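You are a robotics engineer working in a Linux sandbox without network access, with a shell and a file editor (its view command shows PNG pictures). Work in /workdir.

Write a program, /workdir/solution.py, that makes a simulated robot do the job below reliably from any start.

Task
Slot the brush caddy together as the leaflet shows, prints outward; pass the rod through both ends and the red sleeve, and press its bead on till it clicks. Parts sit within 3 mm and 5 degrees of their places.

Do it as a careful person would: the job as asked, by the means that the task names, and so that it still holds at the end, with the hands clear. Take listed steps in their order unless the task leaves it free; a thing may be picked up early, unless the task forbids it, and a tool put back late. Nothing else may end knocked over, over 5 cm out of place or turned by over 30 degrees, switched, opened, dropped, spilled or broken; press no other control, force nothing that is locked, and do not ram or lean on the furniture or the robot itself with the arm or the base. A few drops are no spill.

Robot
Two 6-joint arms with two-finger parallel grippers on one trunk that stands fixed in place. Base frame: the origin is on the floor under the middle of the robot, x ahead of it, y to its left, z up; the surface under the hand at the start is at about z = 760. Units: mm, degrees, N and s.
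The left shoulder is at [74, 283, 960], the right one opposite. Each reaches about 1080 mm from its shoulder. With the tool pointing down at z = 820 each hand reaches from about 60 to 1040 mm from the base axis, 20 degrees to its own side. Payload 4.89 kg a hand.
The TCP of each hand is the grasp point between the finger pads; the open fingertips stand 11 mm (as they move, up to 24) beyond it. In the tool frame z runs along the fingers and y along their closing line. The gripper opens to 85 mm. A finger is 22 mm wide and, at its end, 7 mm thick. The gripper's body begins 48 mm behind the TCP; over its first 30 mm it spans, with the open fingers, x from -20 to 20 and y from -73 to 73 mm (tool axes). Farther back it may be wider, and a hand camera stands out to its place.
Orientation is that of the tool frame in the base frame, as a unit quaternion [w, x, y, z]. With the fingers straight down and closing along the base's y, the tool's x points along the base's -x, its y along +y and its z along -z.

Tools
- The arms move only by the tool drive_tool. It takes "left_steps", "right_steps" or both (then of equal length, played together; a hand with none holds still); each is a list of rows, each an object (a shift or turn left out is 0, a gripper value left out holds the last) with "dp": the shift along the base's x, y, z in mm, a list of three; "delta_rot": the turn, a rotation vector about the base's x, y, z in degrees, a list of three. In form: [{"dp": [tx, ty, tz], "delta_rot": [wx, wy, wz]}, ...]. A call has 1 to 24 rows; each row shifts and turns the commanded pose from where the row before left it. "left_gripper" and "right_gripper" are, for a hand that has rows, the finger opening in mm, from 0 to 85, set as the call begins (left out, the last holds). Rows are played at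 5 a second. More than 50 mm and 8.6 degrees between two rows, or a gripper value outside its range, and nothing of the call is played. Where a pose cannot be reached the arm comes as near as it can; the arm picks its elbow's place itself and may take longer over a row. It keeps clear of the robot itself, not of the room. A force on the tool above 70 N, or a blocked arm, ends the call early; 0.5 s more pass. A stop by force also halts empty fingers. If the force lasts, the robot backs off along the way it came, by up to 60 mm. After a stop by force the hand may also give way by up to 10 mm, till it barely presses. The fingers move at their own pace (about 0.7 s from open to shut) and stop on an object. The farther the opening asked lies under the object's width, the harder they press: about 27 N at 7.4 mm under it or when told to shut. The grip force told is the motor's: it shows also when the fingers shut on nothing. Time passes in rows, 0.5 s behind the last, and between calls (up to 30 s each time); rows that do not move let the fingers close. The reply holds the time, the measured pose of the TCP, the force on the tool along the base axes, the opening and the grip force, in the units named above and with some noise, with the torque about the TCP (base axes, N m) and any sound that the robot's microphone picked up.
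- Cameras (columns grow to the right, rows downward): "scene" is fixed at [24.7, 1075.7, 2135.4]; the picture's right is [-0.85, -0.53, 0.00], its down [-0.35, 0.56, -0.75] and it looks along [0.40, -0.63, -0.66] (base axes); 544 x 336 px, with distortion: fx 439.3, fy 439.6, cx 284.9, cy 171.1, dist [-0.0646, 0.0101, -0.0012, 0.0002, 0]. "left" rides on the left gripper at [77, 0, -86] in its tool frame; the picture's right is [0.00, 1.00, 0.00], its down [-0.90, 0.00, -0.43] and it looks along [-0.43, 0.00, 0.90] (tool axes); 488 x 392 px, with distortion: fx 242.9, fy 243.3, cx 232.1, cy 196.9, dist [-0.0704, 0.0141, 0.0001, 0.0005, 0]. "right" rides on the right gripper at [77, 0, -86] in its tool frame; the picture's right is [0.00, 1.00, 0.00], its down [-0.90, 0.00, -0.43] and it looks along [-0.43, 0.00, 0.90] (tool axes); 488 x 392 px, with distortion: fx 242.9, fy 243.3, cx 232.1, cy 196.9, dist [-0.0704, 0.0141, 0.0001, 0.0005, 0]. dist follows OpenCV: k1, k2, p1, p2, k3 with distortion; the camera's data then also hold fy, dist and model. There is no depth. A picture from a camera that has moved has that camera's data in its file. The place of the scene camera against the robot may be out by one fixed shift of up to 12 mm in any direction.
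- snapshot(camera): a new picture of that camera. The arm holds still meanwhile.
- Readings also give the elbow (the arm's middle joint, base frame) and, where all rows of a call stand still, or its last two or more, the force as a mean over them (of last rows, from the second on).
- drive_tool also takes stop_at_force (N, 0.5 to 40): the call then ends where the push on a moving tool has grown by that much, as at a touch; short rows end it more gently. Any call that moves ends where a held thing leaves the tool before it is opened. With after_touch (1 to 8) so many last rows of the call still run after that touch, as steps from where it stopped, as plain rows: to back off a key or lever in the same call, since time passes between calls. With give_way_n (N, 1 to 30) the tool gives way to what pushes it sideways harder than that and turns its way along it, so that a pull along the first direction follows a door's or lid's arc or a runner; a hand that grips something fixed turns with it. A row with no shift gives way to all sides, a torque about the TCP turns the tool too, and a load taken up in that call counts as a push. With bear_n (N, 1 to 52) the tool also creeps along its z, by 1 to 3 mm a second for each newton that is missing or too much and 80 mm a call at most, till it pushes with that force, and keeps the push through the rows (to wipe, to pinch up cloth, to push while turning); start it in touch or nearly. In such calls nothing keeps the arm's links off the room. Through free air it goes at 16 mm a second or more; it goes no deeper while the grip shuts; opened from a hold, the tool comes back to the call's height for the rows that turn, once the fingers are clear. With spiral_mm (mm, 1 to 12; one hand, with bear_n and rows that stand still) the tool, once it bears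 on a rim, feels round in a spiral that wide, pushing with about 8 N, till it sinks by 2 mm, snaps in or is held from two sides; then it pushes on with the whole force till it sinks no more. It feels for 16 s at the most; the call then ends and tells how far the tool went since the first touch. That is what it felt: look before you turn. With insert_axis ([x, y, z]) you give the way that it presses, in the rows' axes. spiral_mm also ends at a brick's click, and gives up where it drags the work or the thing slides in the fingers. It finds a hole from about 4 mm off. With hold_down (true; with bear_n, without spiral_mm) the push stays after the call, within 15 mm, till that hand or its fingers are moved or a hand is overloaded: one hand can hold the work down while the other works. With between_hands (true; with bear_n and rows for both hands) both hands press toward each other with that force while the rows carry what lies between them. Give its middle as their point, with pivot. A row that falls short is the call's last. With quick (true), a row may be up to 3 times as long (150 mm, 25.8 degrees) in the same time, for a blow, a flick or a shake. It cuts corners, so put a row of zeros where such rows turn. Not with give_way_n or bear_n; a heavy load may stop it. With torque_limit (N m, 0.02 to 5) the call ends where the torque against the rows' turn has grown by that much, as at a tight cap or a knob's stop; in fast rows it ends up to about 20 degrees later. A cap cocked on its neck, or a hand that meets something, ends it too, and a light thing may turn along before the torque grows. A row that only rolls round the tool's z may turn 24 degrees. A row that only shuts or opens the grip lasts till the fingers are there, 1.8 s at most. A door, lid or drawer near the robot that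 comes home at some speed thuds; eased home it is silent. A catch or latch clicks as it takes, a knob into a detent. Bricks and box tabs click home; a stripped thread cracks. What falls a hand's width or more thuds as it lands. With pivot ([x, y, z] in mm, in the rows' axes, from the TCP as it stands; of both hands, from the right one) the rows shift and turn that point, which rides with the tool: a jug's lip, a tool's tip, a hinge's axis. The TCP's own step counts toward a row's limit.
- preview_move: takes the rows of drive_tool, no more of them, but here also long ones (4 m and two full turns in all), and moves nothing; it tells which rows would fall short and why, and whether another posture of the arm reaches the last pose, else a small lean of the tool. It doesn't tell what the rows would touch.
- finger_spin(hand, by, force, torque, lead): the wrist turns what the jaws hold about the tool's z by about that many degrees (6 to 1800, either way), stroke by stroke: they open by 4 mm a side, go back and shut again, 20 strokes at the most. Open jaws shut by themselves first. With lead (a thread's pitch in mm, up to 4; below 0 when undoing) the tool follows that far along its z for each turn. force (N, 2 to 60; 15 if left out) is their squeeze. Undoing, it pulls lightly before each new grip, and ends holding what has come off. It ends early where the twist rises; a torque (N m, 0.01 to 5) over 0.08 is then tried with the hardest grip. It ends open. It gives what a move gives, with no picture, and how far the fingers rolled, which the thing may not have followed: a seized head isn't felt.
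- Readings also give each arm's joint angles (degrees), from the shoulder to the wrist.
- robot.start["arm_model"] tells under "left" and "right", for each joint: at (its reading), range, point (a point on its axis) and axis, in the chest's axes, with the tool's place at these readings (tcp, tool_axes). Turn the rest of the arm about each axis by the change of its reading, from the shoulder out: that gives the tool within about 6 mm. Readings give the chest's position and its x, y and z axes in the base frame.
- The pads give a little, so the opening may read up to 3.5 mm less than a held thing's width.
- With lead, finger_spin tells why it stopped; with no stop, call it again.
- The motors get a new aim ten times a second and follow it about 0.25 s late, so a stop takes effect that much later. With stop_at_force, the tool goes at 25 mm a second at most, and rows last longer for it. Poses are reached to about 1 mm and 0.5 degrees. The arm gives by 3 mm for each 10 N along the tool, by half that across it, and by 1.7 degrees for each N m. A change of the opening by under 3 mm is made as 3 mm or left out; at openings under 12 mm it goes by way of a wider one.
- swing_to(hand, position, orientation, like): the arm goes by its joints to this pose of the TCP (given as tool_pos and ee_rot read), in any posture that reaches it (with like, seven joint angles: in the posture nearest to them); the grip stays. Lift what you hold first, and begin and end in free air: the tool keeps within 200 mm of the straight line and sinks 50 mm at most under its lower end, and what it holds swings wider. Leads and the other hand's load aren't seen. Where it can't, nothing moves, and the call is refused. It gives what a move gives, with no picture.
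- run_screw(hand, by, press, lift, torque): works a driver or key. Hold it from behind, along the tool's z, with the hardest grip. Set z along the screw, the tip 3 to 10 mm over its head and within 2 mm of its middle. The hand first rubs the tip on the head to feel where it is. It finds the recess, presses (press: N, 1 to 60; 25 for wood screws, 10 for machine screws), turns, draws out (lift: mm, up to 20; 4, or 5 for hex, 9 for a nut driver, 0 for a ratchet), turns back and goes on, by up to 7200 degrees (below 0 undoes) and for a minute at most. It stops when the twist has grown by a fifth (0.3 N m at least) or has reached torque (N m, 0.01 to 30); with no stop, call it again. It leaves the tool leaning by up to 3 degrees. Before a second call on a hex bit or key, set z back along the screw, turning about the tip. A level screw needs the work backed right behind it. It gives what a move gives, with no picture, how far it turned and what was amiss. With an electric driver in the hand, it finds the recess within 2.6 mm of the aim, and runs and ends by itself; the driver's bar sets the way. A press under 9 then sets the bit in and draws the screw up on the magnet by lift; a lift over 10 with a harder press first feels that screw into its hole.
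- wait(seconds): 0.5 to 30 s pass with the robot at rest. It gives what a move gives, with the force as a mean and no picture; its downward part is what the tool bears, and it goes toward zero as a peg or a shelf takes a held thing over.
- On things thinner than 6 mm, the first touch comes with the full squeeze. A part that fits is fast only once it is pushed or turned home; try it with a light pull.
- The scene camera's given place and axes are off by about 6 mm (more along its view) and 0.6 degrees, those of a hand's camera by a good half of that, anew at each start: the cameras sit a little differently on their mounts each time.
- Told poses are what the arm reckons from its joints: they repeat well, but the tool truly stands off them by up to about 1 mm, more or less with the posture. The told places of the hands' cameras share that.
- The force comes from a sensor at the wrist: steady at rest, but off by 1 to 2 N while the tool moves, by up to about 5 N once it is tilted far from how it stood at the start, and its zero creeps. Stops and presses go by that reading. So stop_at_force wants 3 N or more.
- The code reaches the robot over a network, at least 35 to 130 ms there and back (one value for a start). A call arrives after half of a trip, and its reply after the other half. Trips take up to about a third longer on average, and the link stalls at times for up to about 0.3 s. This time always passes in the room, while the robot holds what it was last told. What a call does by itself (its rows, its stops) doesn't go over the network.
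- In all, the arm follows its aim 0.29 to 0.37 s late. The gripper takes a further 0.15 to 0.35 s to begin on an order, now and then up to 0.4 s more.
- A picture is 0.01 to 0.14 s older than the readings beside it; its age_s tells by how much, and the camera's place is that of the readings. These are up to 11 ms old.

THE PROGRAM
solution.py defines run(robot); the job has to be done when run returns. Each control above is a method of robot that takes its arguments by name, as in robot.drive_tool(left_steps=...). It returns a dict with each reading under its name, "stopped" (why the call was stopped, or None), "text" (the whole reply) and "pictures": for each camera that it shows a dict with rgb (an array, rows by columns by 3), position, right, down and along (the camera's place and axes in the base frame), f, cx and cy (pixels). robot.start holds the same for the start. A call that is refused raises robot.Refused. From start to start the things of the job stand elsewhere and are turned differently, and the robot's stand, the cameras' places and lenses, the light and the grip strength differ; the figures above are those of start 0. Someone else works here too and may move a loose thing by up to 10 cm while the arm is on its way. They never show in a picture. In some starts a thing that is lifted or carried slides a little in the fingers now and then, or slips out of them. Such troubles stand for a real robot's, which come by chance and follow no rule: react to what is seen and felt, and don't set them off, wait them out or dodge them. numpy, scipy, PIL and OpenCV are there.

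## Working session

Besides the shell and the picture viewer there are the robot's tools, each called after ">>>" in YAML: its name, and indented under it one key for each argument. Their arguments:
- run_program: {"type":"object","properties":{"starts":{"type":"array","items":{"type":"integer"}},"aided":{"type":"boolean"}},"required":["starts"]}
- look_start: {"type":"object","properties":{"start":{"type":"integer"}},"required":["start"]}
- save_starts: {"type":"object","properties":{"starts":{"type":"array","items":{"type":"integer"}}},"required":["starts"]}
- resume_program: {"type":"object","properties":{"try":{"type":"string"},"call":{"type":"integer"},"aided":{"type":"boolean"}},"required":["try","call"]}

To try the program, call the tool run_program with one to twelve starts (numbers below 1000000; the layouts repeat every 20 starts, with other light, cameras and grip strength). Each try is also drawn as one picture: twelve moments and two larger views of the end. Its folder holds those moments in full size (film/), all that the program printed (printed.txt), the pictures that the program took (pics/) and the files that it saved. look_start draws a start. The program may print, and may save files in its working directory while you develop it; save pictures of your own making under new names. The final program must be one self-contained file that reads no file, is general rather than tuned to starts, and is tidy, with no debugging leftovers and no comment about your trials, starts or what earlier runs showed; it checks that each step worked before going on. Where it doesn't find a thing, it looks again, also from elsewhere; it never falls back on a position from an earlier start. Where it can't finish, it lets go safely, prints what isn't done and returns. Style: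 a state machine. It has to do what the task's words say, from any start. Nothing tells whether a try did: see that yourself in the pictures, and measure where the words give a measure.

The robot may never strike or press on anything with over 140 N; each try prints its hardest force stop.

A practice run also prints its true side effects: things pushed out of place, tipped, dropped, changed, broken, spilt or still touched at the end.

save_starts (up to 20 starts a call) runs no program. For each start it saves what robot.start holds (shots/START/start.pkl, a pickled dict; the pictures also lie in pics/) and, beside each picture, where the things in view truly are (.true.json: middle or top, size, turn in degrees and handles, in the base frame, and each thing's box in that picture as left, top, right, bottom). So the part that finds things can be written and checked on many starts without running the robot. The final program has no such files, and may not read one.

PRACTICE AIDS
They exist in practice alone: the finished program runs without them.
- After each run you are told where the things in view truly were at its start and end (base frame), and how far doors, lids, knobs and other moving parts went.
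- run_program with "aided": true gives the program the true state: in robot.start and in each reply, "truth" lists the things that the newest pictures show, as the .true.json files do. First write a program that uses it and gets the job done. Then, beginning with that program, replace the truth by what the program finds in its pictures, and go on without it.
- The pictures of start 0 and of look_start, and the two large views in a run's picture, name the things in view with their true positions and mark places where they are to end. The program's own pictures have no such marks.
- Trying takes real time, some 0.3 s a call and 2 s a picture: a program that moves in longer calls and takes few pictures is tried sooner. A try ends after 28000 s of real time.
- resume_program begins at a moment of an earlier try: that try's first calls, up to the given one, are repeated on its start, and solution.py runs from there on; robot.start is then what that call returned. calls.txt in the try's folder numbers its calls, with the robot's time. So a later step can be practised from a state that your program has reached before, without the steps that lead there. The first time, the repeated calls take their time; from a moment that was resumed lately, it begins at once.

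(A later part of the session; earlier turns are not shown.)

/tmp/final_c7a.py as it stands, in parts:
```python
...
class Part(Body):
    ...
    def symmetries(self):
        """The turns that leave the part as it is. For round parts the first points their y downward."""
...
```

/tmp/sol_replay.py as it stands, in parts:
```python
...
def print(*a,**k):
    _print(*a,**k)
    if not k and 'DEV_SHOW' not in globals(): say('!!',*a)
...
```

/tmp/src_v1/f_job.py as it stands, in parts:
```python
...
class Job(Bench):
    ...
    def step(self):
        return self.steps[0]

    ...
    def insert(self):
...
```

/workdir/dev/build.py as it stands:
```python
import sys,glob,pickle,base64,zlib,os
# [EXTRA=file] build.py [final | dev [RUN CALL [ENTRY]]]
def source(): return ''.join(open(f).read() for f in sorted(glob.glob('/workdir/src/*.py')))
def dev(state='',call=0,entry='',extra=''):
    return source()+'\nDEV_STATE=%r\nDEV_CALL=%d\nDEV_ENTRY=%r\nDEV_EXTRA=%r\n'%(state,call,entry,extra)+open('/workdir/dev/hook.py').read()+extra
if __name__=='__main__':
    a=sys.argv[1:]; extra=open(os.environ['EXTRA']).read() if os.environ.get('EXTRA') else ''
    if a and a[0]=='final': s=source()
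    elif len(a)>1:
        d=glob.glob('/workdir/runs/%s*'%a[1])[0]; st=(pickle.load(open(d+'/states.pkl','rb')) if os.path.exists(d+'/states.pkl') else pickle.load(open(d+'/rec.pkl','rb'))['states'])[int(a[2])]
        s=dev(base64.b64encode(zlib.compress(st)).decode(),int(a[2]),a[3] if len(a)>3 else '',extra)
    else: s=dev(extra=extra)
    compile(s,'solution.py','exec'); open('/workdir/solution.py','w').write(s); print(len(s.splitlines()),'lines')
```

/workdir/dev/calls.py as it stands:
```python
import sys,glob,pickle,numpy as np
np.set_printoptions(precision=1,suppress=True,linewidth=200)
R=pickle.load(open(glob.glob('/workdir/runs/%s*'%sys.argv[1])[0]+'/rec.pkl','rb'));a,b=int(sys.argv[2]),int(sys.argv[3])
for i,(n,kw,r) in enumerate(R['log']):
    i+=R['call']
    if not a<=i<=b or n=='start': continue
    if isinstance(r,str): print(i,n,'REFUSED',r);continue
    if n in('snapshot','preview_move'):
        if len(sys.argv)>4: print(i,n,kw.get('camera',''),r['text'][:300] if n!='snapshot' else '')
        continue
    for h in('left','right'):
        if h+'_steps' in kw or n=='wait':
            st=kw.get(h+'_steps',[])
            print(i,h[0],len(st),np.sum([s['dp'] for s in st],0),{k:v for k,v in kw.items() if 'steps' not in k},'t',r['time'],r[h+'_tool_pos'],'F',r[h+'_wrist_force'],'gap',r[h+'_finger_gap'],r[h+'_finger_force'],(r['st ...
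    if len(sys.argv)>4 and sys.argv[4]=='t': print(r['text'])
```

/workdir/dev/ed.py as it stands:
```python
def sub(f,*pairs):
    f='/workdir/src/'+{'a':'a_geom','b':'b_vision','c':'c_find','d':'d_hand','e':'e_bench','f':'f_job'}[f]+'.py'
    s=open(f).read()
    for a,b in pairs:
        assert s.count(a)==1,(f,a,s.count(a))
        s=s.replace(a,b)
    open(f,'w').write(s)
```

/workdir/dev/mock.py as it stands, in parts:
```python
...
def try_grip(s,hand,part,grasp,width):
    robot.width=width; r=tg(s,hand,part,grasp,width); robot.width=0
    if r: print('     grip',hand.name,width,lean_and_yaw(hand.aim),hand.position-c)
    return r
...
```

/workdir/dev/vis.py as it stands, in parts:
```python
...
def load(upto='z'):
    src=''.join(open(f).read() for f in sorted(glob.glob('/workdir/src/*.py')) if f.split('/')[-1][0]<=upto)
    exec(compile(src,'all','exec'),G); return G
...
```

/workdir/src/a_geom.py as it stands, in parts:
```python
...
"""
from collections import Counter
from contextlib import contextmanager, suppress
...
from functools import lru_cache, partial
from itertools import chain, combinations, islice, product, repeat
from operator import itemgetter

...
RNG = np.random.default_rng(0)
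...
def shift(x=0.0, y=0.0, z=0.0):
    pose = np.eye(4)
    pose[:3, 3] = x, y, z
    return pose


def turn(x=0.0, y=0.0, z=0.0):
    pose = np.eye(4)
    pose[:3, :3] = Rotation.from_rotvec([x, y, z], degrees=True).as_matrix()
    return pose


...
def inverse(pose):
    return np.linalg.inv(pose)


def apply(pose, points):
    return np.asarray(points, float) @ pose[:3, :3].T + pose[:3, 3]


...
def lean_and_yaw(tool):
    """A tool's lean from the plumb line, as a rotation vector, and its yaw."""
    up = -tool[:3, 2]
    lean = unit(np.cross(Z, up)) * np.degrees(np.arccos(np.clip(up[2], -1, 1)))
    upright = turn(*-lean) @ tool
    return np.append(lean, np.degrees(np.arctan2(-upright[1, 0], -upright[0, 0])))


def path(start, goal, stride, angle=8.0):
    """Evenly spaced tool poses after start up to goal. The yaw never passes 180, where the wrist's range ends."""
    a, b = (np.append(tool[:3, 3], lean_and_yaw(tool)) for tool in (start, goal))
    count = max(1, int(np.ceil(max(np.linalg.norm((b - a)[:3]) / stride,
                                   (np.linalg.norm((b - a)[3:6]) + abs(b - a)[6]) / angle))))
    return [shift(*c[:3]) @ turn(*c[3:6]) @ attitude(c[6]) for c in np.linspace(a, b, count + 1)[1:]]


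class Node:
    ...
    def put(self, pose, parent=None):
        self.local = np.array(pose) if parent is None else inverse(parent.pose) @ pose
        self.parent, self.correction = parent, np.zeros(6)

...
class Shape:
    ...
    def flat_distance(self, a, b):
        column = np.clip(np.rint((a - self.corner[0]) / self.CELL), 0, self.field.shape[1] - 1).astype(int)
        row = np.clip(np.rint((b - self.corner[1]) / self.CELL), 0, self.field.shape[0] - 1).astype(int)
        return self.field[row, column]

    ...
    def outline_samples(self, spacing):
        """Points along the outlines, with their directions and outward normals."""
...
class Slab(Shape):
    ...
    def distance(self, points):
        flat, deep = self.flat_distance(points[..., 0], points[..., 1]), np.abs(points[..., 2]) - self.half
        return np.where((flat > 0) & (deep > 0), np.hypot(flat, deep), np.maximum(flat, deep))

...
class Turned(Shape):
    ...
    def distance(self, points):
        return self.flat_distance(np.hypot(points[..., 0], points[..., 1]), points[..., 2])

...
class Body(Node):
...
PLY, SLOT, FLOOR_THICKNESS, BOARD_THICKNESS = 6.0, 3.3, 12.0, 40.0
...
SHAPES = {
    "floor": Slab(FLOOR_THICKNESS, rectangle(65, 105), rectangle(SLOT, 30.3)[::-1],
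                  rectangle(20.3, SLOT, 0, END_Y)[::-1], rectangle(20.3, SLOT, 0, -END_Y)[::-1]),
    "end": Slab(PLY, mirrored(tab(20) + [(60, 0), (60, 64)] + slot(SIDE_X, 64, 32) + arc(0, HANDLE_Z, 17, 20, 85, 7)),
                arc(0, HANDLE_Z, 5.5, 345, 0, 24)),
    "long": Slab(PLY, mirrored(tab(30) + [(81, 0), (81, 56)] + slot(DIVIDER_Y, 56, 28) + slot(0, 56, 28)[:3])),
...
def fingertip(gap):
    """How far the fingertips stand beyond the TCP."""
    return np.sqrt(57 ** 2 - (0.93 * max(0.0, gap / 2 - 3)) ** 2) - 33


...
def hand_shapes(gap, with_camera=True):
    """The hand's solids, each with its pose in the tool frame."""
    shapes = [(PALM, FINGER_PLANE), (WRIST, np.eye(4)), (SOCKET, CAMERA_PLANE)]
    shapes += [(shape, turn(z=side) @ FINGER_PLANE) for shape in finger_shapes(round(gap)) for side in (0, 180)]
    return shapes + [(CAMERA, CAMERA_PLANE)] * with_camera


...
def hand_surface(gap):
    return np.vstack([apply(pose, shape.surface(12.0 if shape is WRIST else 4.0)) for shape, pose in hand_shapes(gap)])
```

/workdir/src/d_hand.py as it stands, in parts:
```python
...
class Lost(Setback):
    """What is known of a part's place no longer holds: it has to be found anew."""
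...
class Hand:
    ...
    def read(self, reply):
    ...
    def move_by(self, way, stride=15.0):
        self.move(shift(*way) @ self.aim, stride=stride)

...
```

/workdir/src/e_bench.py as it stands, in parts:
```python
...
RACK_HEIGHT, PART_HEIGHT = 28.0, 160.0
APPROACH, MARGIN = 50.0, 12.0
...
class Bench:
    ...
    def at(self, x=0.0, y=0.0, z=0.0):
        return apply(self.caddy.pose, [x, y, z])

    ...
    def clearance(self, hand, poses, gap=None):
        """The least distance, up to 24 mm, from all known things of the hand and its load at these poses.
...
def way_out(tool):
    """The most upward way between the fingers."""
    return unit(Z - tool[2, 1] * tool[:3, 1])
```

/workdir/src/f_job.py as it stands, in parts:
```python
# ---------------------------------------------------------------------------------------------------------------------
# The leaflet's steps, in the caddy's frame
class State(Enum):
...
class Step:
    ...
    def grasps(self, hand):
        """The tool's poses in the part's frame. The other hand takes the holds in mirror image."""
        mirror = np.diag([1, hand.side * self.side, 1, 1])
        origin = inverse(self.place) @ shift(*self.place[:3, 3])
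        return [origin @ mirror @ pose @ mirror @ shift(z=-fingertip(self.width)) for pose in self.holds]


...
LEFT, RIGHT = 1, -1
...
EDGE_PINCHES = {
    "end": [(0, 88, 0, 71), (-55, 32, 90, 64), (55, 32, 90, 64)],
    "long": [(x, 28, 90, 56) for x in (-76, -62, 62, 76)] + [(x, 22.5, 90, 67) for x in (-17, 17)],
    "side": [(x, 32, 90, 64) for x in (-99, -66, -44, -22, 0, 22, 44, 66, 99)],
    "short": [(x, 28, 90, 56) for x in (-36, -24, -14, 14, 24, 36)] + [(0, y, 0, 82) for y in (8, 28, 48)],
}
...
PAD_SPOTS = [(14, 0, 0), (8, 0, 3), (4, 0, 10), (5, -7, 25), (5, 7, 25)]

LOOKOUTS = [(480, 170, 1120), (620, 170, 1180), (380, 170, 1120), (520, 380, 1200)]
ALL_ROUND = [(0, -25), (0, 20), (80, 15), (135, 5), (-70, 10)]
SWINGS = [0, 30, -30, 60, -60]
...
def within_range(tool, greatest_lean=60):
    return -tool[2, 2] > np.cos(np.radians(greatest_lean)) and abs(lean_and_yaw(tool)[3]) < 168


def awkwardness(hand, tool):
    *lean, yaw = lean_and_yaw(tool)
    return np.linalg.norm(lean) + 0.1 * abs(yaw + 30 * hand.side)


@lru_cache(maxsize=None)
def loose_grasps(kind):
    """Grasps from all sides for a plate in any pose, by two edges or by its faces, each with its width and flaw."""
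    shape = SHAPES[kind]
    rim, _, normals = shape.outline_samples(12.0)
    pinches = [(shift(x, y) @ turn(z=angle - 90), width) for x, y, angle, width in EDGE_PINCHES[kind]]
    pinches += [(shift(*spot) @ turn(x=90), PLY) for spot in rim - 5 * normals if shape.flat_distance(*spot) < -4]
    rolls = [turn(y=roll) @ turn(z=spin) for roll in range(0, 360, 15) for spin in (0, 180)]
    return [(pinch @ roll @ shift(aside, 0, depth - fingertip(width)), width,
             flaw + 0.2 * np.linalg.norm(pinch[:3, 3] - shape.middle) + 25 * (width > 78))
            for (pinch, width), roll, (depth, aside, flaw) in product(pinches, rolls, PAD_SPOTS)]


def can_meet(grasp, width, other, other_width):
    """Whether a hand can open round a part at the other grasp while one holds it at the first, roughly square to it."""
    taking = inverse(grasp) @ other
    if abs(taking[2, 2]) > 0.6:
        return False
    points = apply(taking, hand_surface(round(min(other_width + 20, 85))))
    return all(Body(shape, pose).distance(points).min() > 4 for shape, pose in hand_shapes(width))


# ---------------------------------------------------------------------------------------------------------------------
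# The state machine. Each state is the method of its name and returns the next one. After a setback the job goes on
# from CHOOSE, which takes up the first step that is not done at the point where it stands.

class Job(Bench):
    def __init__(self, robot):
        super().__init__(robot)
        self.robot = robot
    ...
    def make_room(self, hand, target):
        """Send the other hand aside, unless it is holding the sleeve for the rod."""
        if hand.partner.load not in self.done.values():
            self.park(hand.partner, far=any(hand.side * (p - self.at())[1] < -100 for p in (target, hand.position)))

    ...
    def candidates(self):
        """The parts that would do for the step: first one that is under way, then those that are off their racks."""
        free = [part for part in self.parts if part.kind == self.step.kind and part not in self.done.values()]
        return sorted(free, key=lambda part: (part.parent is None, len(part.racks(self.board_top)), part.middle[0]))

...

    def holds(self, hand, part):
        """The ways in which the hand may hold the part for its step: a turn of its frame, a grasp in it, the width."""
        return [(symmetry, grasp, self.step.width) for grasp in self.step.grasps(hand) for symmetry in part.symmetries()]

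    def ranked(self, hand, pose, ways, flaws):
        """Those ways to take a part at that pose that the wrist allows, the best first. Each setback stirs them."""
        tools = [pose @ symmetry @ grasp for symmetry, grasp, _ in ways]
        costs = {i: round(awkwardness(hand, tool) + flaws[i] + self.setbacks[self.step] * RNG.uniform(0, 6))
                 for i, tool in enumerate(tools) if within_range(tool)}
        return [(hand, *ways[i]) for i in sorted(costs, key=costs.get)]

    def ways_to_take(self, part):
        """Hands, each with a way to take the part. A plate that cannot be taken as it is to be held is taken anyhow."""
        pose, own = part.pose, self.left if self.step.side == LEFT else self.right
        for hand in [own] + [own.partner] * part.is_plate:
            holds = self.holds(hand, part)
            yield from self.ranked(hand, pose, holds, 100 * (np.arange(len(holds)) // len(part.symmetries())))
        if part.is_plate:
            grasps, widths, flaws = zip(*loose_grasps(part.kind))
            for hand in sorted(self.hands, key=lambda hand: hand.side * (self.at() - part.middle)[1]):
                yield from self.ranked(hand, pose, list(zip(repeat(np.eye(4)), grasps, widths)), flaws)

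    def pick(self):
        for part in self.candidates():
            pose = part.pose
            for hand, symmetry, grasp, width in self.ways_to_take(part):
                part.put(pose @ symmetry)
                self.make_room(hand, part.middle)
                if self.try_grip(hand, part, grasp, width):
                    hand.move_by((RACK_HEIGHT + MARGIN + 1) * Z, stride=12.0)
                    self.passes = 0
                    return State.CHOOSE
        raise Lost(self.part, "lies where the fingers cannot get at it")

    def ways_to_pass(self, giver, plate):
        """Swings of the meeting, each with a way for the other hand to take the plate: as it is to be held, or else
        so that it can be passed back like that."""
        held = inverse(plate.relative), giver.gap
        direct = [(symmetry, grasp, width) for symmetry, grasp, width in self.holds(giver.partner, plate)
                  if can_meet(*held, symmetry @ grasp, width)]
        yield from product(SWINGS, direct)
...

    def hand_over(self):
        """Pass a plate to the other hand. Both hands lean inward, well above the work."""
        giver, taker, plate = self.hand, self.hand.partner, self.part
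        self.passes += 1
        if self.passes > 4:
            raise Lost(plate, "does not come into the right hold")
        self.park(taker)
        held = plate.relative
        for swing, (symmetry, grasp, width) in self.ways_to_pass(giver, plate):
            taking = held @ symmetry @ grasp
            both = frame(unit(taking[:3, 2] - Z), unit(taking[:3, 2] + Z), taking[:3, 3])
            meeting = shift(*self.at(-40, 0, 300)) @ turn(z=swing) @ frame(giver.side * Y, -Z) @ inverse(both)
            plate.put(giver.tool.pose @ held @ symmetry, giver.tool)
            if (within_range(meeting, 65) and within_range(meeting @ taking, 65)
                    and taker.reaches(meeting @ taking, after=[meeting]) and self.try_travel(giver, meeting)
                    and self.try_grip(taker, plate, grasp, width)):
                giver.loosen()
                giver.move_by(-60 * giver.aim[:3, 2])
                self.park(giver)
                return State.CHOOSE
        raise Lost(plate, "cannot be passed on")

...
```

```bash
cd /workdir && PYTHONPATH=dev python - <<'E'
from ed import sub
s=open('/workdir/src/f_job.py').read()
a=s.index('    def holds(self, hand, part)'); b=s.index('    def hand_over')
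old=s[a:b]
sub('f',
(old,'''    def holds(self, hand, part):
        """The ways in which the hand may hold the part for its step."""
        return [Way(symmetry, grasp, self.step.width, 100 * rank)
                for rank, grasp in enumerate(self.step.grasps(hand)) for symmetry in part.symmetries()]

    def ways_to_take(self, part):
        """Hands, each with a way to take the part, the best first; each setback stirs the order a little.
        A plate that cannot be taken as it is to be held is taken in any other way."""
        pose, own = part.pose, self.left if self.step.side == LEFT else self.right
        groups = [(own, self.holds(own, part))]
        if part.is_plate:
            near = self.left if (part.middle - self.at())[1] > 0 else self.right
            groups += [(own.partner, self.holds(own.partner, part)), (near, None), (near.partner, None)]
        for hand, ways in groups:
            tools = ((way, pose @ way.symmetry @ way.grasp) for way in ways or loose_ways(part.kind))
            rated = [(round(awkwardness(hand, tool) + way.flaw + self.setbacks[self.step] * RNG.uniform(0, 6)), way)
                     for way, tool in tools if within_range(tool)]
            yield from ((hand, way) for _, way in sorted(rated, key=itemgetter(0)))

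    def pick(self):
        for part in self.candidates():
            pose = part.pose
            for hand, way in self.ways_to_take(part):
                part.put(pose @ way.symmetry)
                self.make_room(hand, part.middle)
                if self.try_grip(hand, part, way.grasp, way.width):
                    hand.move_by((RACK_HEIGHT + MARGIN + 1) * Z, stride=12.0)
                    self.passes = 0
                    return State.CHOOSE
        raise Lost(self.part, "lies where the fingers cannot get at it")

    def ways_to_pass(self, giver, plate):
        """Swings of the meeting, each with a way for the other hand to take the plate: as it is to be held, or else
        so that it can be passed back like that."""
        held, wanted = Way(np.eye(4), inverse(plate.relative), giver.gap, 0), self.holds(giver, plate)
        yield from product(SWINGS, (way for way in self.holds(giver.partner, plate) if can_pass(held, way)))
        between = (way for way in loose_ways(plate.kind)
                   if can_pass(held, way) and any(can_pass(way, back) for back in wanted)
                   and plate.shape.distance(apply(way.grasp, open_hand(way.width))).min() > 3)
        yield from product(SWINGS, islice(between, 16))

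'''),
('''        for swing, (symmetry, grasp, width) in self.ways_to_pass(giver, plate):''','''        for swing, (symmetry, grasp, width, _) in self.ways_to_pass(giver, plate):'''),
(s[s.index('@lru_cache(maxsize=None)\ndef loose_grasps'):s.index('# ------',s.index('def can_meet'))],'''@lru_cache(maxsize=None)
def loose_ways(kind):
    """Ways to take a plate from any side, by two edges or by its faces, the safest first."""
    shape = SHAPES[kind]
    rim, _, normals = shape.outline_samples(12.0)
    pinches = [(shift(x, y) @ turn(z=angle - 90), width) for x, y, angle, width in EDGE_PINCHES[kind]]
    pinches += [(shift(*spot) @ turn(x=90), PLY) for spot in rim - 5 * normals if shape.flat_distance(*spot) < -4]
    rolls = [turn(y=roll) @ turn(z=spin) for roll in range(0, 360, 15) for spin in (0, 180)]
    ways = [Way(np.eye(4), pinch @ roll @ shift(aside, 0, depth - fingertip(width)), width,
                flaw + 0.2 * np.linalg.norm(pinch[:3, 3] - shape.middle) + 25 * (width > 78))
            for (pinch, width), roll, (depth, aside, flaw) in product(pinches, rolls, PAD_SPOTS)]
    return sorted(ways, key=attrgetter("flaw"))


def open_hand(width):
    """Points all over a hand that is opened to take a thing of that width."""
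    return hand_surface(round(min(width + 20, 85)))


def can_pass(held, way):
    """Whether a part that one hand holds leaves room for the other hand, roughly square to it, to take it that way."""
    taking = inverse(held.symmetry @ held.grasp) @ way.symmetry @ way.grasp
    if abs(taking[2, 2]) > 0.6:
        return False
    points = apply(taking, open_hand(way.width))
    return all(Body(shape, pose).distance(points).min() > 4 for shape, pose in hand_shapes(held.width))


'''),
('''LOOKOUTS =''','''# A way to hold a part: a turn of its frame that leaves it as it is, the tool's pose in that frame, the part's width
# between the fingers, and how much there is to be said against it
Way = namedtuple("Way", "symmetry grasp width flaw")

LOOKOUTS ='''))
sub('a',('product, repeat','product'),('import Counter','import Counter, namedtuple'),('import itemgetter','import attrgetter, itemgetter'))
E
cat > /tmp/t_plan.py <<'E'
import sys,time; sys.path.insert(0,'/workdir/dev')
import vis; G=vis.load('z'); globals().update(G)
for k in ('end','long','side','short'):
    t=time.process_time(); w=loose_ways(k); print(k,len(w),time.process_time()-t)
E
python /tmp/t_plan.py; OMP_NUM_THREADS=1 timeout 500 python dev/mock.py 570 -80 VERB=0 2>&1 | grep -v "no view"
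cat > dev/x_until.py <<'E'
# ---- stop once the present step is done
_ch=Job.choose
def _c(self):
    if self.step in self.done and self.step.name==UNTIL: return State.LEAVE
    return _ch(self)
Job.choose=_c
E
(echo "UNTIL='right end'"; cat dev/x_until.py) > /tmp/x.py; EXTRA=/tmp/x.py python dev/build.py dev 031_start47 93; tail -1 runs/031*/calls.txt
```

```text
end 20880 0.22130083
long 13920 0.1546031900000001
side 14400 0.18556171999999993
short 8640 0.10664538000000001
     grip left 6.0 [ 0. -0.  0. 90.] [ 20. 205. 131.]
     grip left 6.0 [ -0.   0.   0. -90.] [ 80. 205. 131.]
     grip right 6.0 [-5.  0.  0. 90.] [   5. -258.   56.]
     grip right 6.0 [-0.  0.  0. 90.] [  55. -260.   48.]
     grip right 6.0 [ -0.  -0.   0. -90.] [ 105. -260.   48.]
     grip left 6.0 [-38.  -0.   0. -90.] [-40. 369.  51.]
     grip left 6.0 [  0.   0.  -0. -90.] [ 15. 362.  46.]
     grip left 6.0 [-38.   0.   0. -90.] [ 70. 369.  51.]
     grip left 22 [-25.   0.   0. -90.] [ -48. -225.   23.]
     grip right 10 [30.  0. -0. 90.] [-101. -285.   24.]
     grip left 22 [  0.   0.  -0. -90.] [-55. 205.  34.]
The caddy is together.
1990 lines
241 378.9 s preview_move
```

>>> resume_program:
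  try: "031_start47"
  call: 226

```text
start 47: the program ran to its end; ended at 339 s after 14 calls; force stops 1, the hardest at 97 N; side effects: none; picture: runs/033_start47/film.png
truly, at the start (base frame, mm): berry end panel middle [600.0, 225.0, 878.0], turned -90.0 degrees; berry end panel middle [540.0, 225.0, 878.0], turned -90.0 degrees; long divider middle [525.0, -240.0, 833.0], turned -90.0 degrees; flower side panel middle [625.0, -240.0, 832.0], turned -90.0 degrees; flower side panel middle [575.0, -240.0, 832.0], turned -90.0 degrees; short divider middle [590.0, 360.0, 828.0], turned -90.0 degrees; short divider middle [535.0, 360.0, 828.0], turned -90.0 degrees; short divider middle [480.0, 360.0, 828.0], turned -90.0 degrees; handle sleeve middle [472.0, -240.0, 825.0], turned 5.0 degrees; handle rod middle [419.0, -236.0, 827.0], turned 180.0 degrees; handle bead middle [465.0, 222.0, 825.0], turned 91.0 degrees; caddy floor middle [520.0, 20.0, 806.0], turned -90.0 degrees; caddy work board middle [520.0, 20.0, 793.0], turned -90.0 degrees; drying box door middle [851.0, -226.0, 887.0], turned to 0.0 degrees (shut 0.0, open 110.0); mixing cup middle [782.0, 358.0, 795.0], turned -90.0 degrees; wax tin middle [800.0, 245.0, 770.0], turned -90.0 degrees
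truly, at the end (base frame, mm): berry end panel middle [510.0, 83.0, 884.0], turned 3.0 degrees; berry end panel middle [520.0, 112.0, 879.0], turned 180.0 degrees; long divider middle [525.0, -240.0, 833.0], turned -90.0 degrees; flower side panel middle [625.0, -240.0, 832.0], turned -90.0 degrees; flower side panel middle [575.0, -240.0, 832.0], turned -90.0 degrees; short divider middle [590.0, 360.0, 828.0], turned -90.0 degrees; short divider middle [535.0, 360.0, 828.0], turned -90.0 degrees; short divider middle [480.0, 360.0, 828.0], turned -90.0 degrees; handle sleeve middle [472.0, -240.0, 825.0], turned -23.0 degrees; handle rod middle [419.0, -236.0, 827.0], turned 180.0 degrees; handle bead middle [465.0, 222.0, 825.0], turned 91.0 degrees; caddy floor middle [520.0, 20.0, 806.0], turned -90.0 degrees; caddy work board middle [520.0, 20.0, 793.0], turned -90.0 degrees; drying box plug middle [770.0, -598.0, 920.0], turned 180.0 degrees; drying box knob middle [844.0, -404.0, 840.0], turned to -35.0 degrees (shut -35.0, open 35.0); drying box door middle [851.0, -226.0, 887.0], turned to 0.0 degrees (shut 0.0, open 110.0)
truly, parts that move: drying box door turns from 0 (shut) to 110 (open) degrees: 0 at the start, 0 to 0 on the way, 0 at the end; drying box knob turns from -35 (shut) to 35 (open) degrees: -35 at the start, -35 to -35 on the way, -35 at the end
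Setback in PICK (right end): the right hand did not get there: out of reach
Setback in PICK (right end): the right hand did not get there: out of reach
Setback in PICK (right end): the right hand did not get there: out of reach
Setback in PICK (right end): the right hand did not get there: out of reach
Setback in PICK (right end): the right hand did not get there: out of reach
Setback in PICK (right end): the right hand did not get there: out of reach
Setback in LEAVE (right end): the right hand did not get there: out of reach
Not done: right end, long divider, near side, far side, left short divider, middle short divider, right short divider, sleeve, rod, bead
END #107 t=339 cpu=3
```

```bash
cd /workdir && cat runs/033*/log.txt | cut -c1-230; (echo "UNTIL='right short divider'"; cat dev/x_until.py) > /tmp/x.py; EXTRA=/tmp/x.py python dev/build.py dev 032_start50 164; tail -1 runs/032*/calls.txt
```

```text
[pick] right end #93 t=0 cpu=1
!! Setback in PICK (right end): the right hand did not get there: out of reach
[pick] right end #95 t=325 cpu=1
!! Setback in PICK (right end): the right hand did not get there: out of reach
[pick] right end #97 t=327 cpu=2
!! Setback in PICK (right end): the right hand did not get there: out of reach
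[pick] right end #99 t=328 cpu=2
!! Setback in PICK (right end): the right hand did not get there: out of reach
[pick] right end #101 t=330 cpu=2
!! Setback in PICK (right end): the right hand did not get there: out of reach
[pick] right end #103 t=331 cpu=2
!! Setback in PICK (right end): the right hand did not get there: out of reach
[leave] right end #105 t=335 cpu=3
!! Setback in LEAVE (right end): the right hand did not get there: out of reach
!! Not done: right end, long divider, near side, far side, left short divider, middle short divider, right short divider, sleeve, rod, bead
!! END #107 t=339 cpu=3
1990 lines
424 684.5 s drive_tool
```

>>> resume_program:
  try: "032_start50"
  call: 420

```text
start 50: the program ran to its end; ended at 1168 s after 386 calls; force stops 0; side effects: none; picture: runs/034_start50/film.png
truly, at the start (base frame, mm): berry end panel middle [600.0, 125.0, 878.0], turned -90.0 degrees; berry end panel middle [540.0, 125.0, 878.0], turned -90.0 degrees; long divider middle [525.0, -340.0, 833.0], turned -90.0 degrees; flower side panel middle [625.0, -340.0, 832.0], turned -90.0 degrees; flower side panel middle [575.0, -340.0, 832.0], turned -90.0 degrees; short divider middle [590.0, 260.0, 828.0], turned -90.0 degrees; short divider middle [535.0, 260.0, 828.0], turned -90.0 degrees; short divider middle [480.0, 260.0, 828.0], turned -90.0 degrees; handle sleeve middle [472.0, -340.0, 825.0], turned 5.0 degrees; handle rod middle [419.0, -336.0, 827.0], turned 180.0 degrees; handle bead middle [465.0, 122.0, 825.0], turned 91.0 degrees; caddy floor middle [520.0, -80.0, 806.0], turned -90.0 degrees; caddy work board middle [520.0, -80.0, 793.0], turned -90.0 degrees; drying box door middle [851.0, -326.0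, 887.0], turned to 0.0 degrees (shut 0.0, open 110.0); felt block middle [775.0, 55.0, 774.0], turned -55.0 degrees; mixing cup middle [782.0, 258.0, 795.0], turned -90.0 degrees
truly, at the end (base frame, mm): berry end panel middle [520.0, -165.0, 879.0], turned 0.0 degrees; berry end panel middle [521.0, 4.0, 879.0], turned 180.0 degrees; long divider middle [520.0, -80.0, 834.0], turned -90.0 degrees; flower side panel middle [565.0, -80.0, 844.0], turned 90.0 degrees; flower side panel middle [475.0, -80.0, 844.0], turned -90.0 degrees; short divider middle [520.0, -80.0, 840.0], turned 0.0 degrees; short divider middle [520.0, -39.0, 840.0], turned 0.0 degrees; short divider middle [520.0, -122.0, 840.0], turned 0.0 degrees; handle sleeve middle [472.0, -340.0, 825.0], turned -13.0 degrees; handle rod middle [419.0, -336.0, 827.0], turned 180.0 degrees; handle bead middle [465.0, 122.0, 825.0], turned 91.0 degrees; drying box door middle [851.0, -326.0, 887.0], turned to 0.0 degrees (shut 0.0, open 110.0); caddy floor middle [520.0, -80.0, 806.0], turned -90.0 degrees; mixing cup middle [782.0, 258.0, 795.0], turned -90.0 degrees; caddy work board middle [520.0, -80.0, 793.0], turned -90.0 degrees; paint cup middle [770.0, 350.0, 790.0], turned -90.0 degrees
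truly, parts that move: drying box door turns from 0 (shut) to 110 (open) degrees: 0 at the start, 0 to 0 on the way, 0 at the end; drying box knob turns from -35 (shut) to 35 (open) degrees: -35 at the start, -35 to -35 on the way, -35 at the end
Setback in HAND_OVER (right short divider): the short cannot be passed on
Not done: sleeve, rod, bead
END #550 t=1168 cpu=46
```

```bash
cd /workdir && cat runs/034*/log.txt | cut -c1-230
```

```text
[pick] right short divider #164 t=0 cpu=1
   feel #172 right [ -0.  -0. -30.] 10N left 0.3 F[-1.3 -1.2  1. ]
   L #173 short d[ 0.4  0.7 -0.2] r[-0.1  0.3 -1.1] 0.92  (M1 0.93/633 | M2 0.93/633)
   feel #175 right [  3.5  20.2 -45.6] 6N left -0.4 F[-1.2 -1.5  1. ]
[hand_over] right short divider #178 t=700 cpu=3
   #230 left hand would fall short: row 6 (row 6: joint 6 at its end (1 is at the shoulder); short by 30.0 mm and 16.0 degrees; another posture of the arm rea
   #240 left hand would fall short: row 6 (row 6: joint 6 at its end (1 is at the shoulder); short by 30.0 mm and 16.0 degrees; another posture of the arm rea
   #244 left hand would fall short: row 6 (row 6: joint 6 at its end (1 is at the shoulder); short by 30.0 mm and 16.0 degrees; another posture of the arm rea
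   #248 left hand would fall short: row 6 (row 6: joint 6 at its end (1 is at the shoulder); short by 30.0 mm and 16.0 degrees; another posture of the arm rea
   #264 left hand would fall short: row 6 (row 6: joint 6 at its end (1 is at the shoulder); short by 30.0 mm and 16.0 degrees; another posture of the arm rea
!! Setback in HAND_OVER (right short divider): the short cannot be passed on
[put_back] right short divider #393 t=920 cpu=19
   feel #397 right [  -0.   -0. -135.] 10N left 0.0 F[-1.3 -1.2  0.8]
   feel #398 right [  -0.    -0.  -133.9] 4N left 94.6 F[-1.1 -1.2  0.5]
[search] right short divider #400 t=937 cpu=19
   M3 #455  | floor 0.78/4693
   F short 0.54 0.88 0.83 [-62.7  -2.8  28. ] y [ 0.01  1.   -0.  ] z [ 0.95 -0.01 -0.32]
[pick] right short divider #455 t=1012 cpu=30
   feel #461 right [ -0.  -0. -30.] 10N left 0.4 F[-0.1 -1.5  0.4]
   L #462 short d[-0.1  0.1 -0.1] r[-0.2  0.4  0. ] 0.93  (M4 0.94/686 | M5 0.94/686)
   feel #464 right [ -0.  -0. -50.] 6N left -0.2 F[-0.3 -1.6  0.6]
[hand_over] right short divider #467 t=1041 cpu=32
   L #498 short d[ 0.3  0.3 -0.5] r[ 0.2 -0.3 -0.2] 0.92  (M6 0.94/292 | M7 0.93/291)
   feel #500 left [ -0.   0. -50.] 6N left 0.4 F[-0.9 -1.4  2.5]
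[hand_over] right short divider #506 t=1091 cpu=37
   L #514 short d[1.8 0.6 2.3] r[-0.1  2.9  2.1] 0.89  (M8 0.56/414 | M9 0.90/274)
   feel #516 right [-22.6  29.  -33.9] 6N left -0.1 F[-3.6  0.2  2.1]
[line_up_plate] right short divider #523 t=1123 cpu=39
   M10 #529  | floor 0.89/354
   L #530 short d[-2.2 -5.9 -0.1] r[ 0.   0.3 -6.2] 0.89  (M11 0.92/233 0.53/299 | M12 0.91/234 0.89/378)
   L #533 short d[-0.1  0.1 -0. ] r[ 0.   0.  -0.1] 0.90  (M13 0.90/233 0.91/282 | M14 0.89/234 0.91/285)
[insert_plate] right short divider #534 t=1138 cpu=43
   feel #536 right [ -0.  -0. -61.] 7N left 0.5 F[ 0.  -1.7 -0.5]
[check_plate] right short divider #538 t=1149 cpu=43
   L #546 short d[-0.7 -0.3  0.1] r[-1.1 -0.2  0.2] 0.89  (M15 0.89/103 0.91/188 0.88/64 | M16 0.89/103 0.92/186 0.88/64)
[leave] right short divider #546 t=1157 cpu=46
!! Not done: sleeve, rod, bead
!! END #550 t=1168 cpu=46
```

View /workdir/runs/033_start47/film.png

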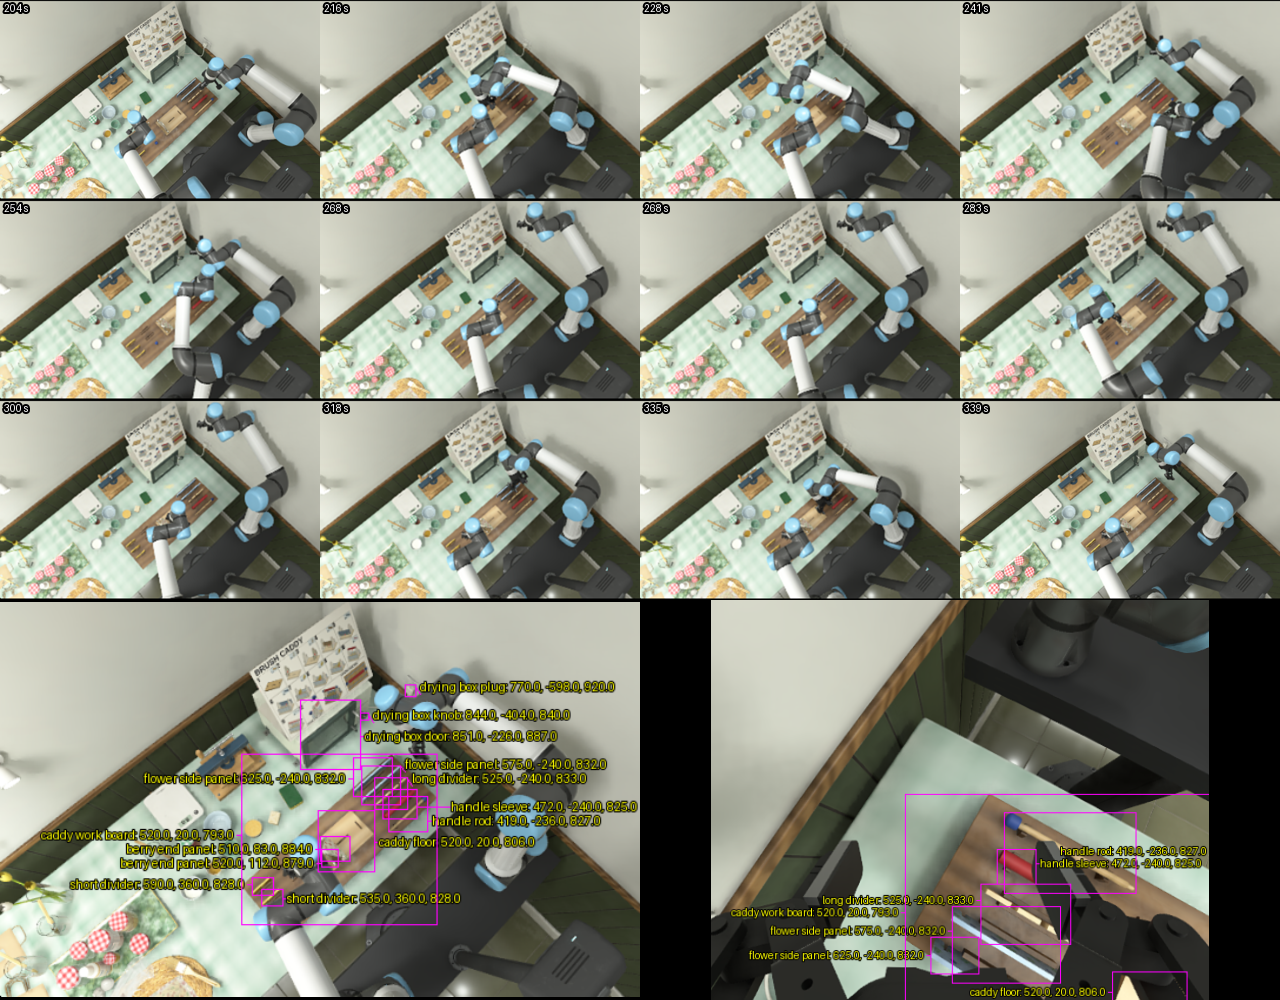

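```bash
cd /workdir && python dev/calls.py 033_start47 93 110; python - <<'E'
import pickle,glob
R=pickle.load(open(glob.glob('/workdir/runs/033*')[0]+'/rec.pkl','rb'))
print(R['log'][0][2]['text'][:900])
R=pickle.load(open(glob.glob('/workdir/runs/031*')[0]+'/rec.pkl','rb'))
print(R['log'][92][2]['text'][:900])
E
paste <(sed -n '130,140p;222,228p' runs/031*/calls.txt) <(sed -n '130,140p;222,228p' runs/033*/calls.txt); python dev/calls.py 034_start50 178 236 x | cut -c1-150 | head -70
```

```text
95 r 21 [  20.9   34.4 -150.2] {} t 325.1 [521.7, -189.2, 885.4] F [0.3, 0.1, 0.1] gap 85.2 0.0 
97 r 3 [0. 0. 0.] {} t 326.7 [521.7, -189.2, 885.5] F [0.5, 0.3, -0.1] gap 85.2 0.1 
99 r 3 [0. 0. 0.] {} t 328.3 [521.7, -189.3, 885.4] F [0.2, 0.4, -0.2] gap 85.2 0.1 
101 r 3 [0. 0. 0.] {} t 329.9 [521.7, -189.2, 885.5] F [0.2, 0.0, -0.4] gap 85.2 0.1 
103 r 3 [0. 0. 0.] {} t 331.4 [521.7, -189.2, 885.5] F [0.3, 0.0, 0.1] gap 85.2 0.2 
105 r 14 [-30.8  72.2   1.2] {} t 335.3 [491.2, -117.1, 886.8] F [0.7, -0.9, 0.8] gap 85.2 0.0 
107 r 13 [  28.2 -258.7  194. ] {} t 338.9 [519.3, -376.3, 1080.3] F [0.5, 0.8, 0.1] gap 85.2 0.1 
taken
time: 331.7
left_tool_pos: [499.9, 319.7, 1072.5]
left_ee_rot: [-0.003, -0.002, 1.0, 0.0]
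left_wrist_force: [-0.6, 0.8, 1.2]
left_moment: [-0.09, -0.09, 0.0]
left_finger_gap: 84.8
left_finger_force: 0.0
left_joint angles: [-4.4, -7.4, 0.0, 107.1, 99.5, 90.1, -4.2]
left_elbow: [6.2, 408.9, 1381.1]
right_tool_pos: [481.6, -127.9, 1027.8]
right_ee_rot: [0.071, 0.571, 0.816, -0.049]
right_wrist_force: [0.0, -0.7, -0.4]
right_moment: [0.05, 0.0, 0.03]
right_finger_gap: 85.2
right_finger_force: 0.1
right_joint angles: [24.4, 4.5, 0.0, 102.8, 106.6, 99.9, 94.4]
right_elbow: [87.2, -400.0, 1384.0]
right joints allow a turn about the tool's z of: [80.0, -270.0]
chest position: [0.1, -0.0, 960.0]
chest axes: [[1.0, 0.0, 0.0], [0.0, 1.0, 0.0001], [0.0, -0.0001, 1.0]]
130 200.6 s drive_tool	130 200.6 s drive_tool
131 202.1 s drive_tool	131 202.1 s drive_tool
132 204.1 s preview_move	132 204.1 s preview_move
133 207.8 s drive_tool	133 208.0 s drive_tool
134 207.9 s snapshot	134 208.1 s snapshot
135 208.0 s snapshot	135 208.1 s snapshot
136 208.9 s drive_tool	136 209.1 s drive_tool
137 209.8 s drive_tool	137 209.9 s drive_tool
138 210.1 s preview_move	138 210.2 s preview_move
139 213.8 s drive_tool	139 212.5 s drive_tool
140 214.0 s preview_move	140 212.7 s preview_move
222 324.1 s snapshot	222 311.8 s snapshot
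223 324.3 s preview_move	223 312.1 s preview_move
224 329.8 s drive_tool	224 317.6 s drive_tool
225 331.7 s drive_tool	225 319.4 s drive_tool
226 331.8 s snapshot	226 319.5 s snapshot
227 361.9 s preview_move	227 320.2 s preview_move
228 365.0 s drive_tool	228 325.1 s drive_tool
178 r 4 [ 0.  0. 41.] {} t 699.8 [451.2, -103.8, 884.7] F [-1.0, -1.4, 0.0] gap 55.9 27.6 
179 preview_move  every row is in reach
180 preview_move  every row is in reach
181 r 9 [ 38.8 -10.9 235.4] {} t 703.5 [490.3, -114.8, 1119.8] F [-3.3, 0.9, 0.7] gap 55.9 28.0 
182 preview_move  every row is in reach
183 preview_move  every row is in reach
184 r 3 [ 0.  -0.1  0.1] {} t 705.2 [490.2, -114.7, 1119.6] F [-3.5, 0.8, 0.6] gap 55.9 27.1 
185 preview_move  every row is in reach
186 preview_move  every row is in reach
187 r 21 [-18.1  -6.6 -10. ] {} t 710.5 [472.4, -122.4, 1109.6] F [-3.1, 0.6, 1.1] gap 55.9 28.3 
188 preview_move  every row is in reach
189 preview_move  every row is in reach
190 r 3 [-0.1  0.4  0.1] {} t 712.1 [471.7, -121.1, 1109.7] F [-3.1, 0.5, 1.2] gap 55.9 27.7 
191 preview_move  every row is in reach
192 preview_move  every row is in reach
193 r 21 [21.4 11.9 19.3] {} t 717.5 [493.3, -110.1, 1129.0] F [-3.6, 0.3, 0.9] gap 55.9 28.3 
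194 preview_move  every row is in reach
195 preview_move  every row is in reach
196 r 3 [0.  0.3 0.1] {} t 719.1 [493.5, -108.8, 1129.1] F [-3.5, 0.5, 1.1] gap 55.9 27.6 
197 preview_move  every row is in reach
198 preview_move  every row is in reach
199 r 3 [ -6.2 -11.7 -18.3] {} t 720.8 [487.3, -121.0, 1111.3] F [-3.1, 0.7, 1.0] gap 55.9 27.8 
200 preview_move  every row is in reach
201 preview_move  every row is in reach
202 r 3 [-0.1  0.1 -0.1] {} t 722.4 [487.2, -120.9, 1111.4] F [-3.2, 0.7, 1.0] gap 55.9 27.6 
203 preview_move  every row is in reach
204 preview_move  every row is in reach
205 r 3 [ -4.1  -4.5 -10.5] {} t 724.1 [483.0, -125.5, 1100.7] F [-3.4, 0.8, 1.7] gap 55.9 27.6 
206 preview_move  every row is in reach
207 preview_move  every row is in reach
208 r 3 [0. 0. 0.] {} t 725.7 [482.9, -125.4, 1100.8] F [-3.4, 0.9, 1.4] gap 55.9 28.0 
209 preview_move  every row is in reach
210 preview_move  every row is in reach
211 r 21 [-7.1 -1.3 -0.8] {} t 731.0 [476.1, -126.8, 1099.5] F [-3.4, 0.5, 1.4] gap 55.9 27.8 
212 preview_move  every row is in reach
213 preview_move  every row is in reach
214 r 3 [-0.1  0.   0.2] {} t 732.6 [476.2, -126.8, 1099.6] F [-3.3, 0.4, 1.2] gap 55.9 27.6 
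215 preview_move  every row is in reach
216 preview_move  every row is in reach
217 r 3 [-0.7 -0.5  1. ] {} t 734.3 [475.1, -127.2, 1100.6] F [-3.2, 0.5, 1.1] gap 55.9 27.0 
218 preview_move  every row is in reach
219 preview_move  every row is in reach
220 r 3 [0. 0. 0.] {} t 736.0 [475.1, -127.2, 1100.6] F [-3.5, 0.4, 1.2] gap 55.9 27.6 
221 preview_move  every row is in reach
222 preview_move  every row is in reach
223 r 21 [8.9 0.7 1.1] {} t 741.3 [484.3, -126.2, 1101.8] F [-3.8, 0.6, 1.0] gap 55.9 28.5 
224 preview_move  every row is in reach
225 preview_move  every row is in reach
226 r 3 [-0.1 -0.2  0. ] {} t 742.9 [484.3, -126.3, 1101.8] F [-3.7, 0.6, 1.2] gap 55.9 27.7 
227 preview_move  every row is in reach
228 preview_move  every row is in reach
229 r 10 [22.1 21.4 18.2] {} t 746.0 [506.0, -105.4, 1120.0] F [-4.0, 1.4, 1.2] gap 55.9 27.5 
230 preview_move  left hand would fall short: row 6 (row 6: joint 6 at its end (1 is at the shoulder); short by 30.0 mm and 16.0 degrees; another post
231 preview_move  every row is in reach
232 preview_move  every row is in reach
233 r 21 [-12.4 -14.4 -10.1] {} t 751.4 [494.0, -119.2, 1110.1] F [-3.8, 1.7, 1.7] gap 55.9 27.8 
234 preview_move  every row is in reach
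235 preview_move  every row is in reach
236 r 3 [-0.1 -0.2 -0.1] {} t 753.0 [494.0, -119.2, 1110.1] F [-3.8, 1.7, 1.7] gap 55.9 27.9 
```

```bash
cd /workdir && cat > /tmp/pre_ho.py <<'E'
_go=Bench.grip_opening
def _g(self,hand,goal,width):
    r=_go(self,hand,goal,width)
    if hand.partner.load:
        up=path(shift(*APPROACH*way_out(goal))@goal,goal,8.); ax=path(goal@shift(z=-50),goal,8.); o=min(width+20,85)
        print('go',width,r,'goal %.1f'%self.clearance(hand,[goal],width),'up %.1f axis %.1f'%(self.clearance(hand,up,o),self.clearance(hand,ax,o)),lean_and_yaw(goal).round())
    return r
Bench.grip_opening=_g
E
OMP_NUM_THREADS=1 timeout 550 python dev/replay.py 034_start50 from=178 pre=/tmp/pre_ho.py 2>&1 | head -24 | cut -c1-200
```

```text
[hand_over] right short divider #178 t=0 cpu=1
go 6.0 None goal -0.0 up -4.5 axis 10.0 [-58.   0.   0. -57.]
go 6.0 None goal -0.0 up -4.5 axis 10.0 [-58.   0.   0. 123.]
go 6.0 None goal -0.0 up -2.1 axis 9.2 [-58.  -0.   0.  57.]
go 6.0 None goal -0.0 up -2.1 axis 9.2 [ -58.   -0.    0. -123.]
go 6.0 None goal -0.0 up -2.4 axis 9.7 [-58.  -0.   0. -56.]
go 6.0 None goal -0.0 up -2.4 axis 9.7 [-58.  -0.   0. 123.]
go 6.0 None goal -0.0 up -2.1 axis 9.6 [-58.  -0.   0. -56.]
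go 6.0 None goal -0.0 up -2.1 axis 9.6 [-58.  -0.   0. 124.]
go 6.0 None goal -0.8 up -1.2 axis 5.7 [-58.  -0.   0. -56.]
go 6.0 None goal -0.8 up -1.2 axis 5.7 [-58.  -0.   0. 124.]
go 6.0 None goal -0.5 up -0.9 axis 5.5 [-58.  -0.   0.  57.]
go 6.0 None goal -0.5 up -0.9 axis 5.5 [ -58.   -0.    0. -123.]
go 6.0 None goal -0.0 up -0.4 axis 6.2 [-58.  -0.   0.  57.]
go 6.0 None goal -0.0 up -0.4 axis 6.2 [ -58.   -0.    0. -123.]
go 6.0 None goal -0.0 up -0.5 axis 6.6 [-58.   0.   0. -57.]
go 6.0 None goal -0.0 up -0.5 axis 6.6 [-58.   0.   0. 123.]
go 6.0 None goal -0.0 up -4.5 axis 10.0 [-50. -29.   0. -27.]
   #230 left hand would fall short: row 6 (row 6: joint 6 at its end (1 is at the shoulder); short by 30.0 mm and 16.0 degrees; another posture of the arm rea
go 6.0 None goal -0.0 up -2.2 axis 9.2 [-50. -29.   0.  86.]
go 6.0 None goal -0.0 up -2.2 axis 9.2 [-50. -29.   0. -94.]
go 6.0 None goal -0.0 up -2.4 axis 9.7 [-50. -29.   0. -27.]
   #240 left hand would fall short: row 6 (row 6: joint 6 at its end (1 is at the shoulder); short by 30.0 mm and 16.0 degrees; another posture of the arm rea
go 6.0 None goal -0.0 up -2.0 axis 9.6 [-50. -29.   0. -27.]
```

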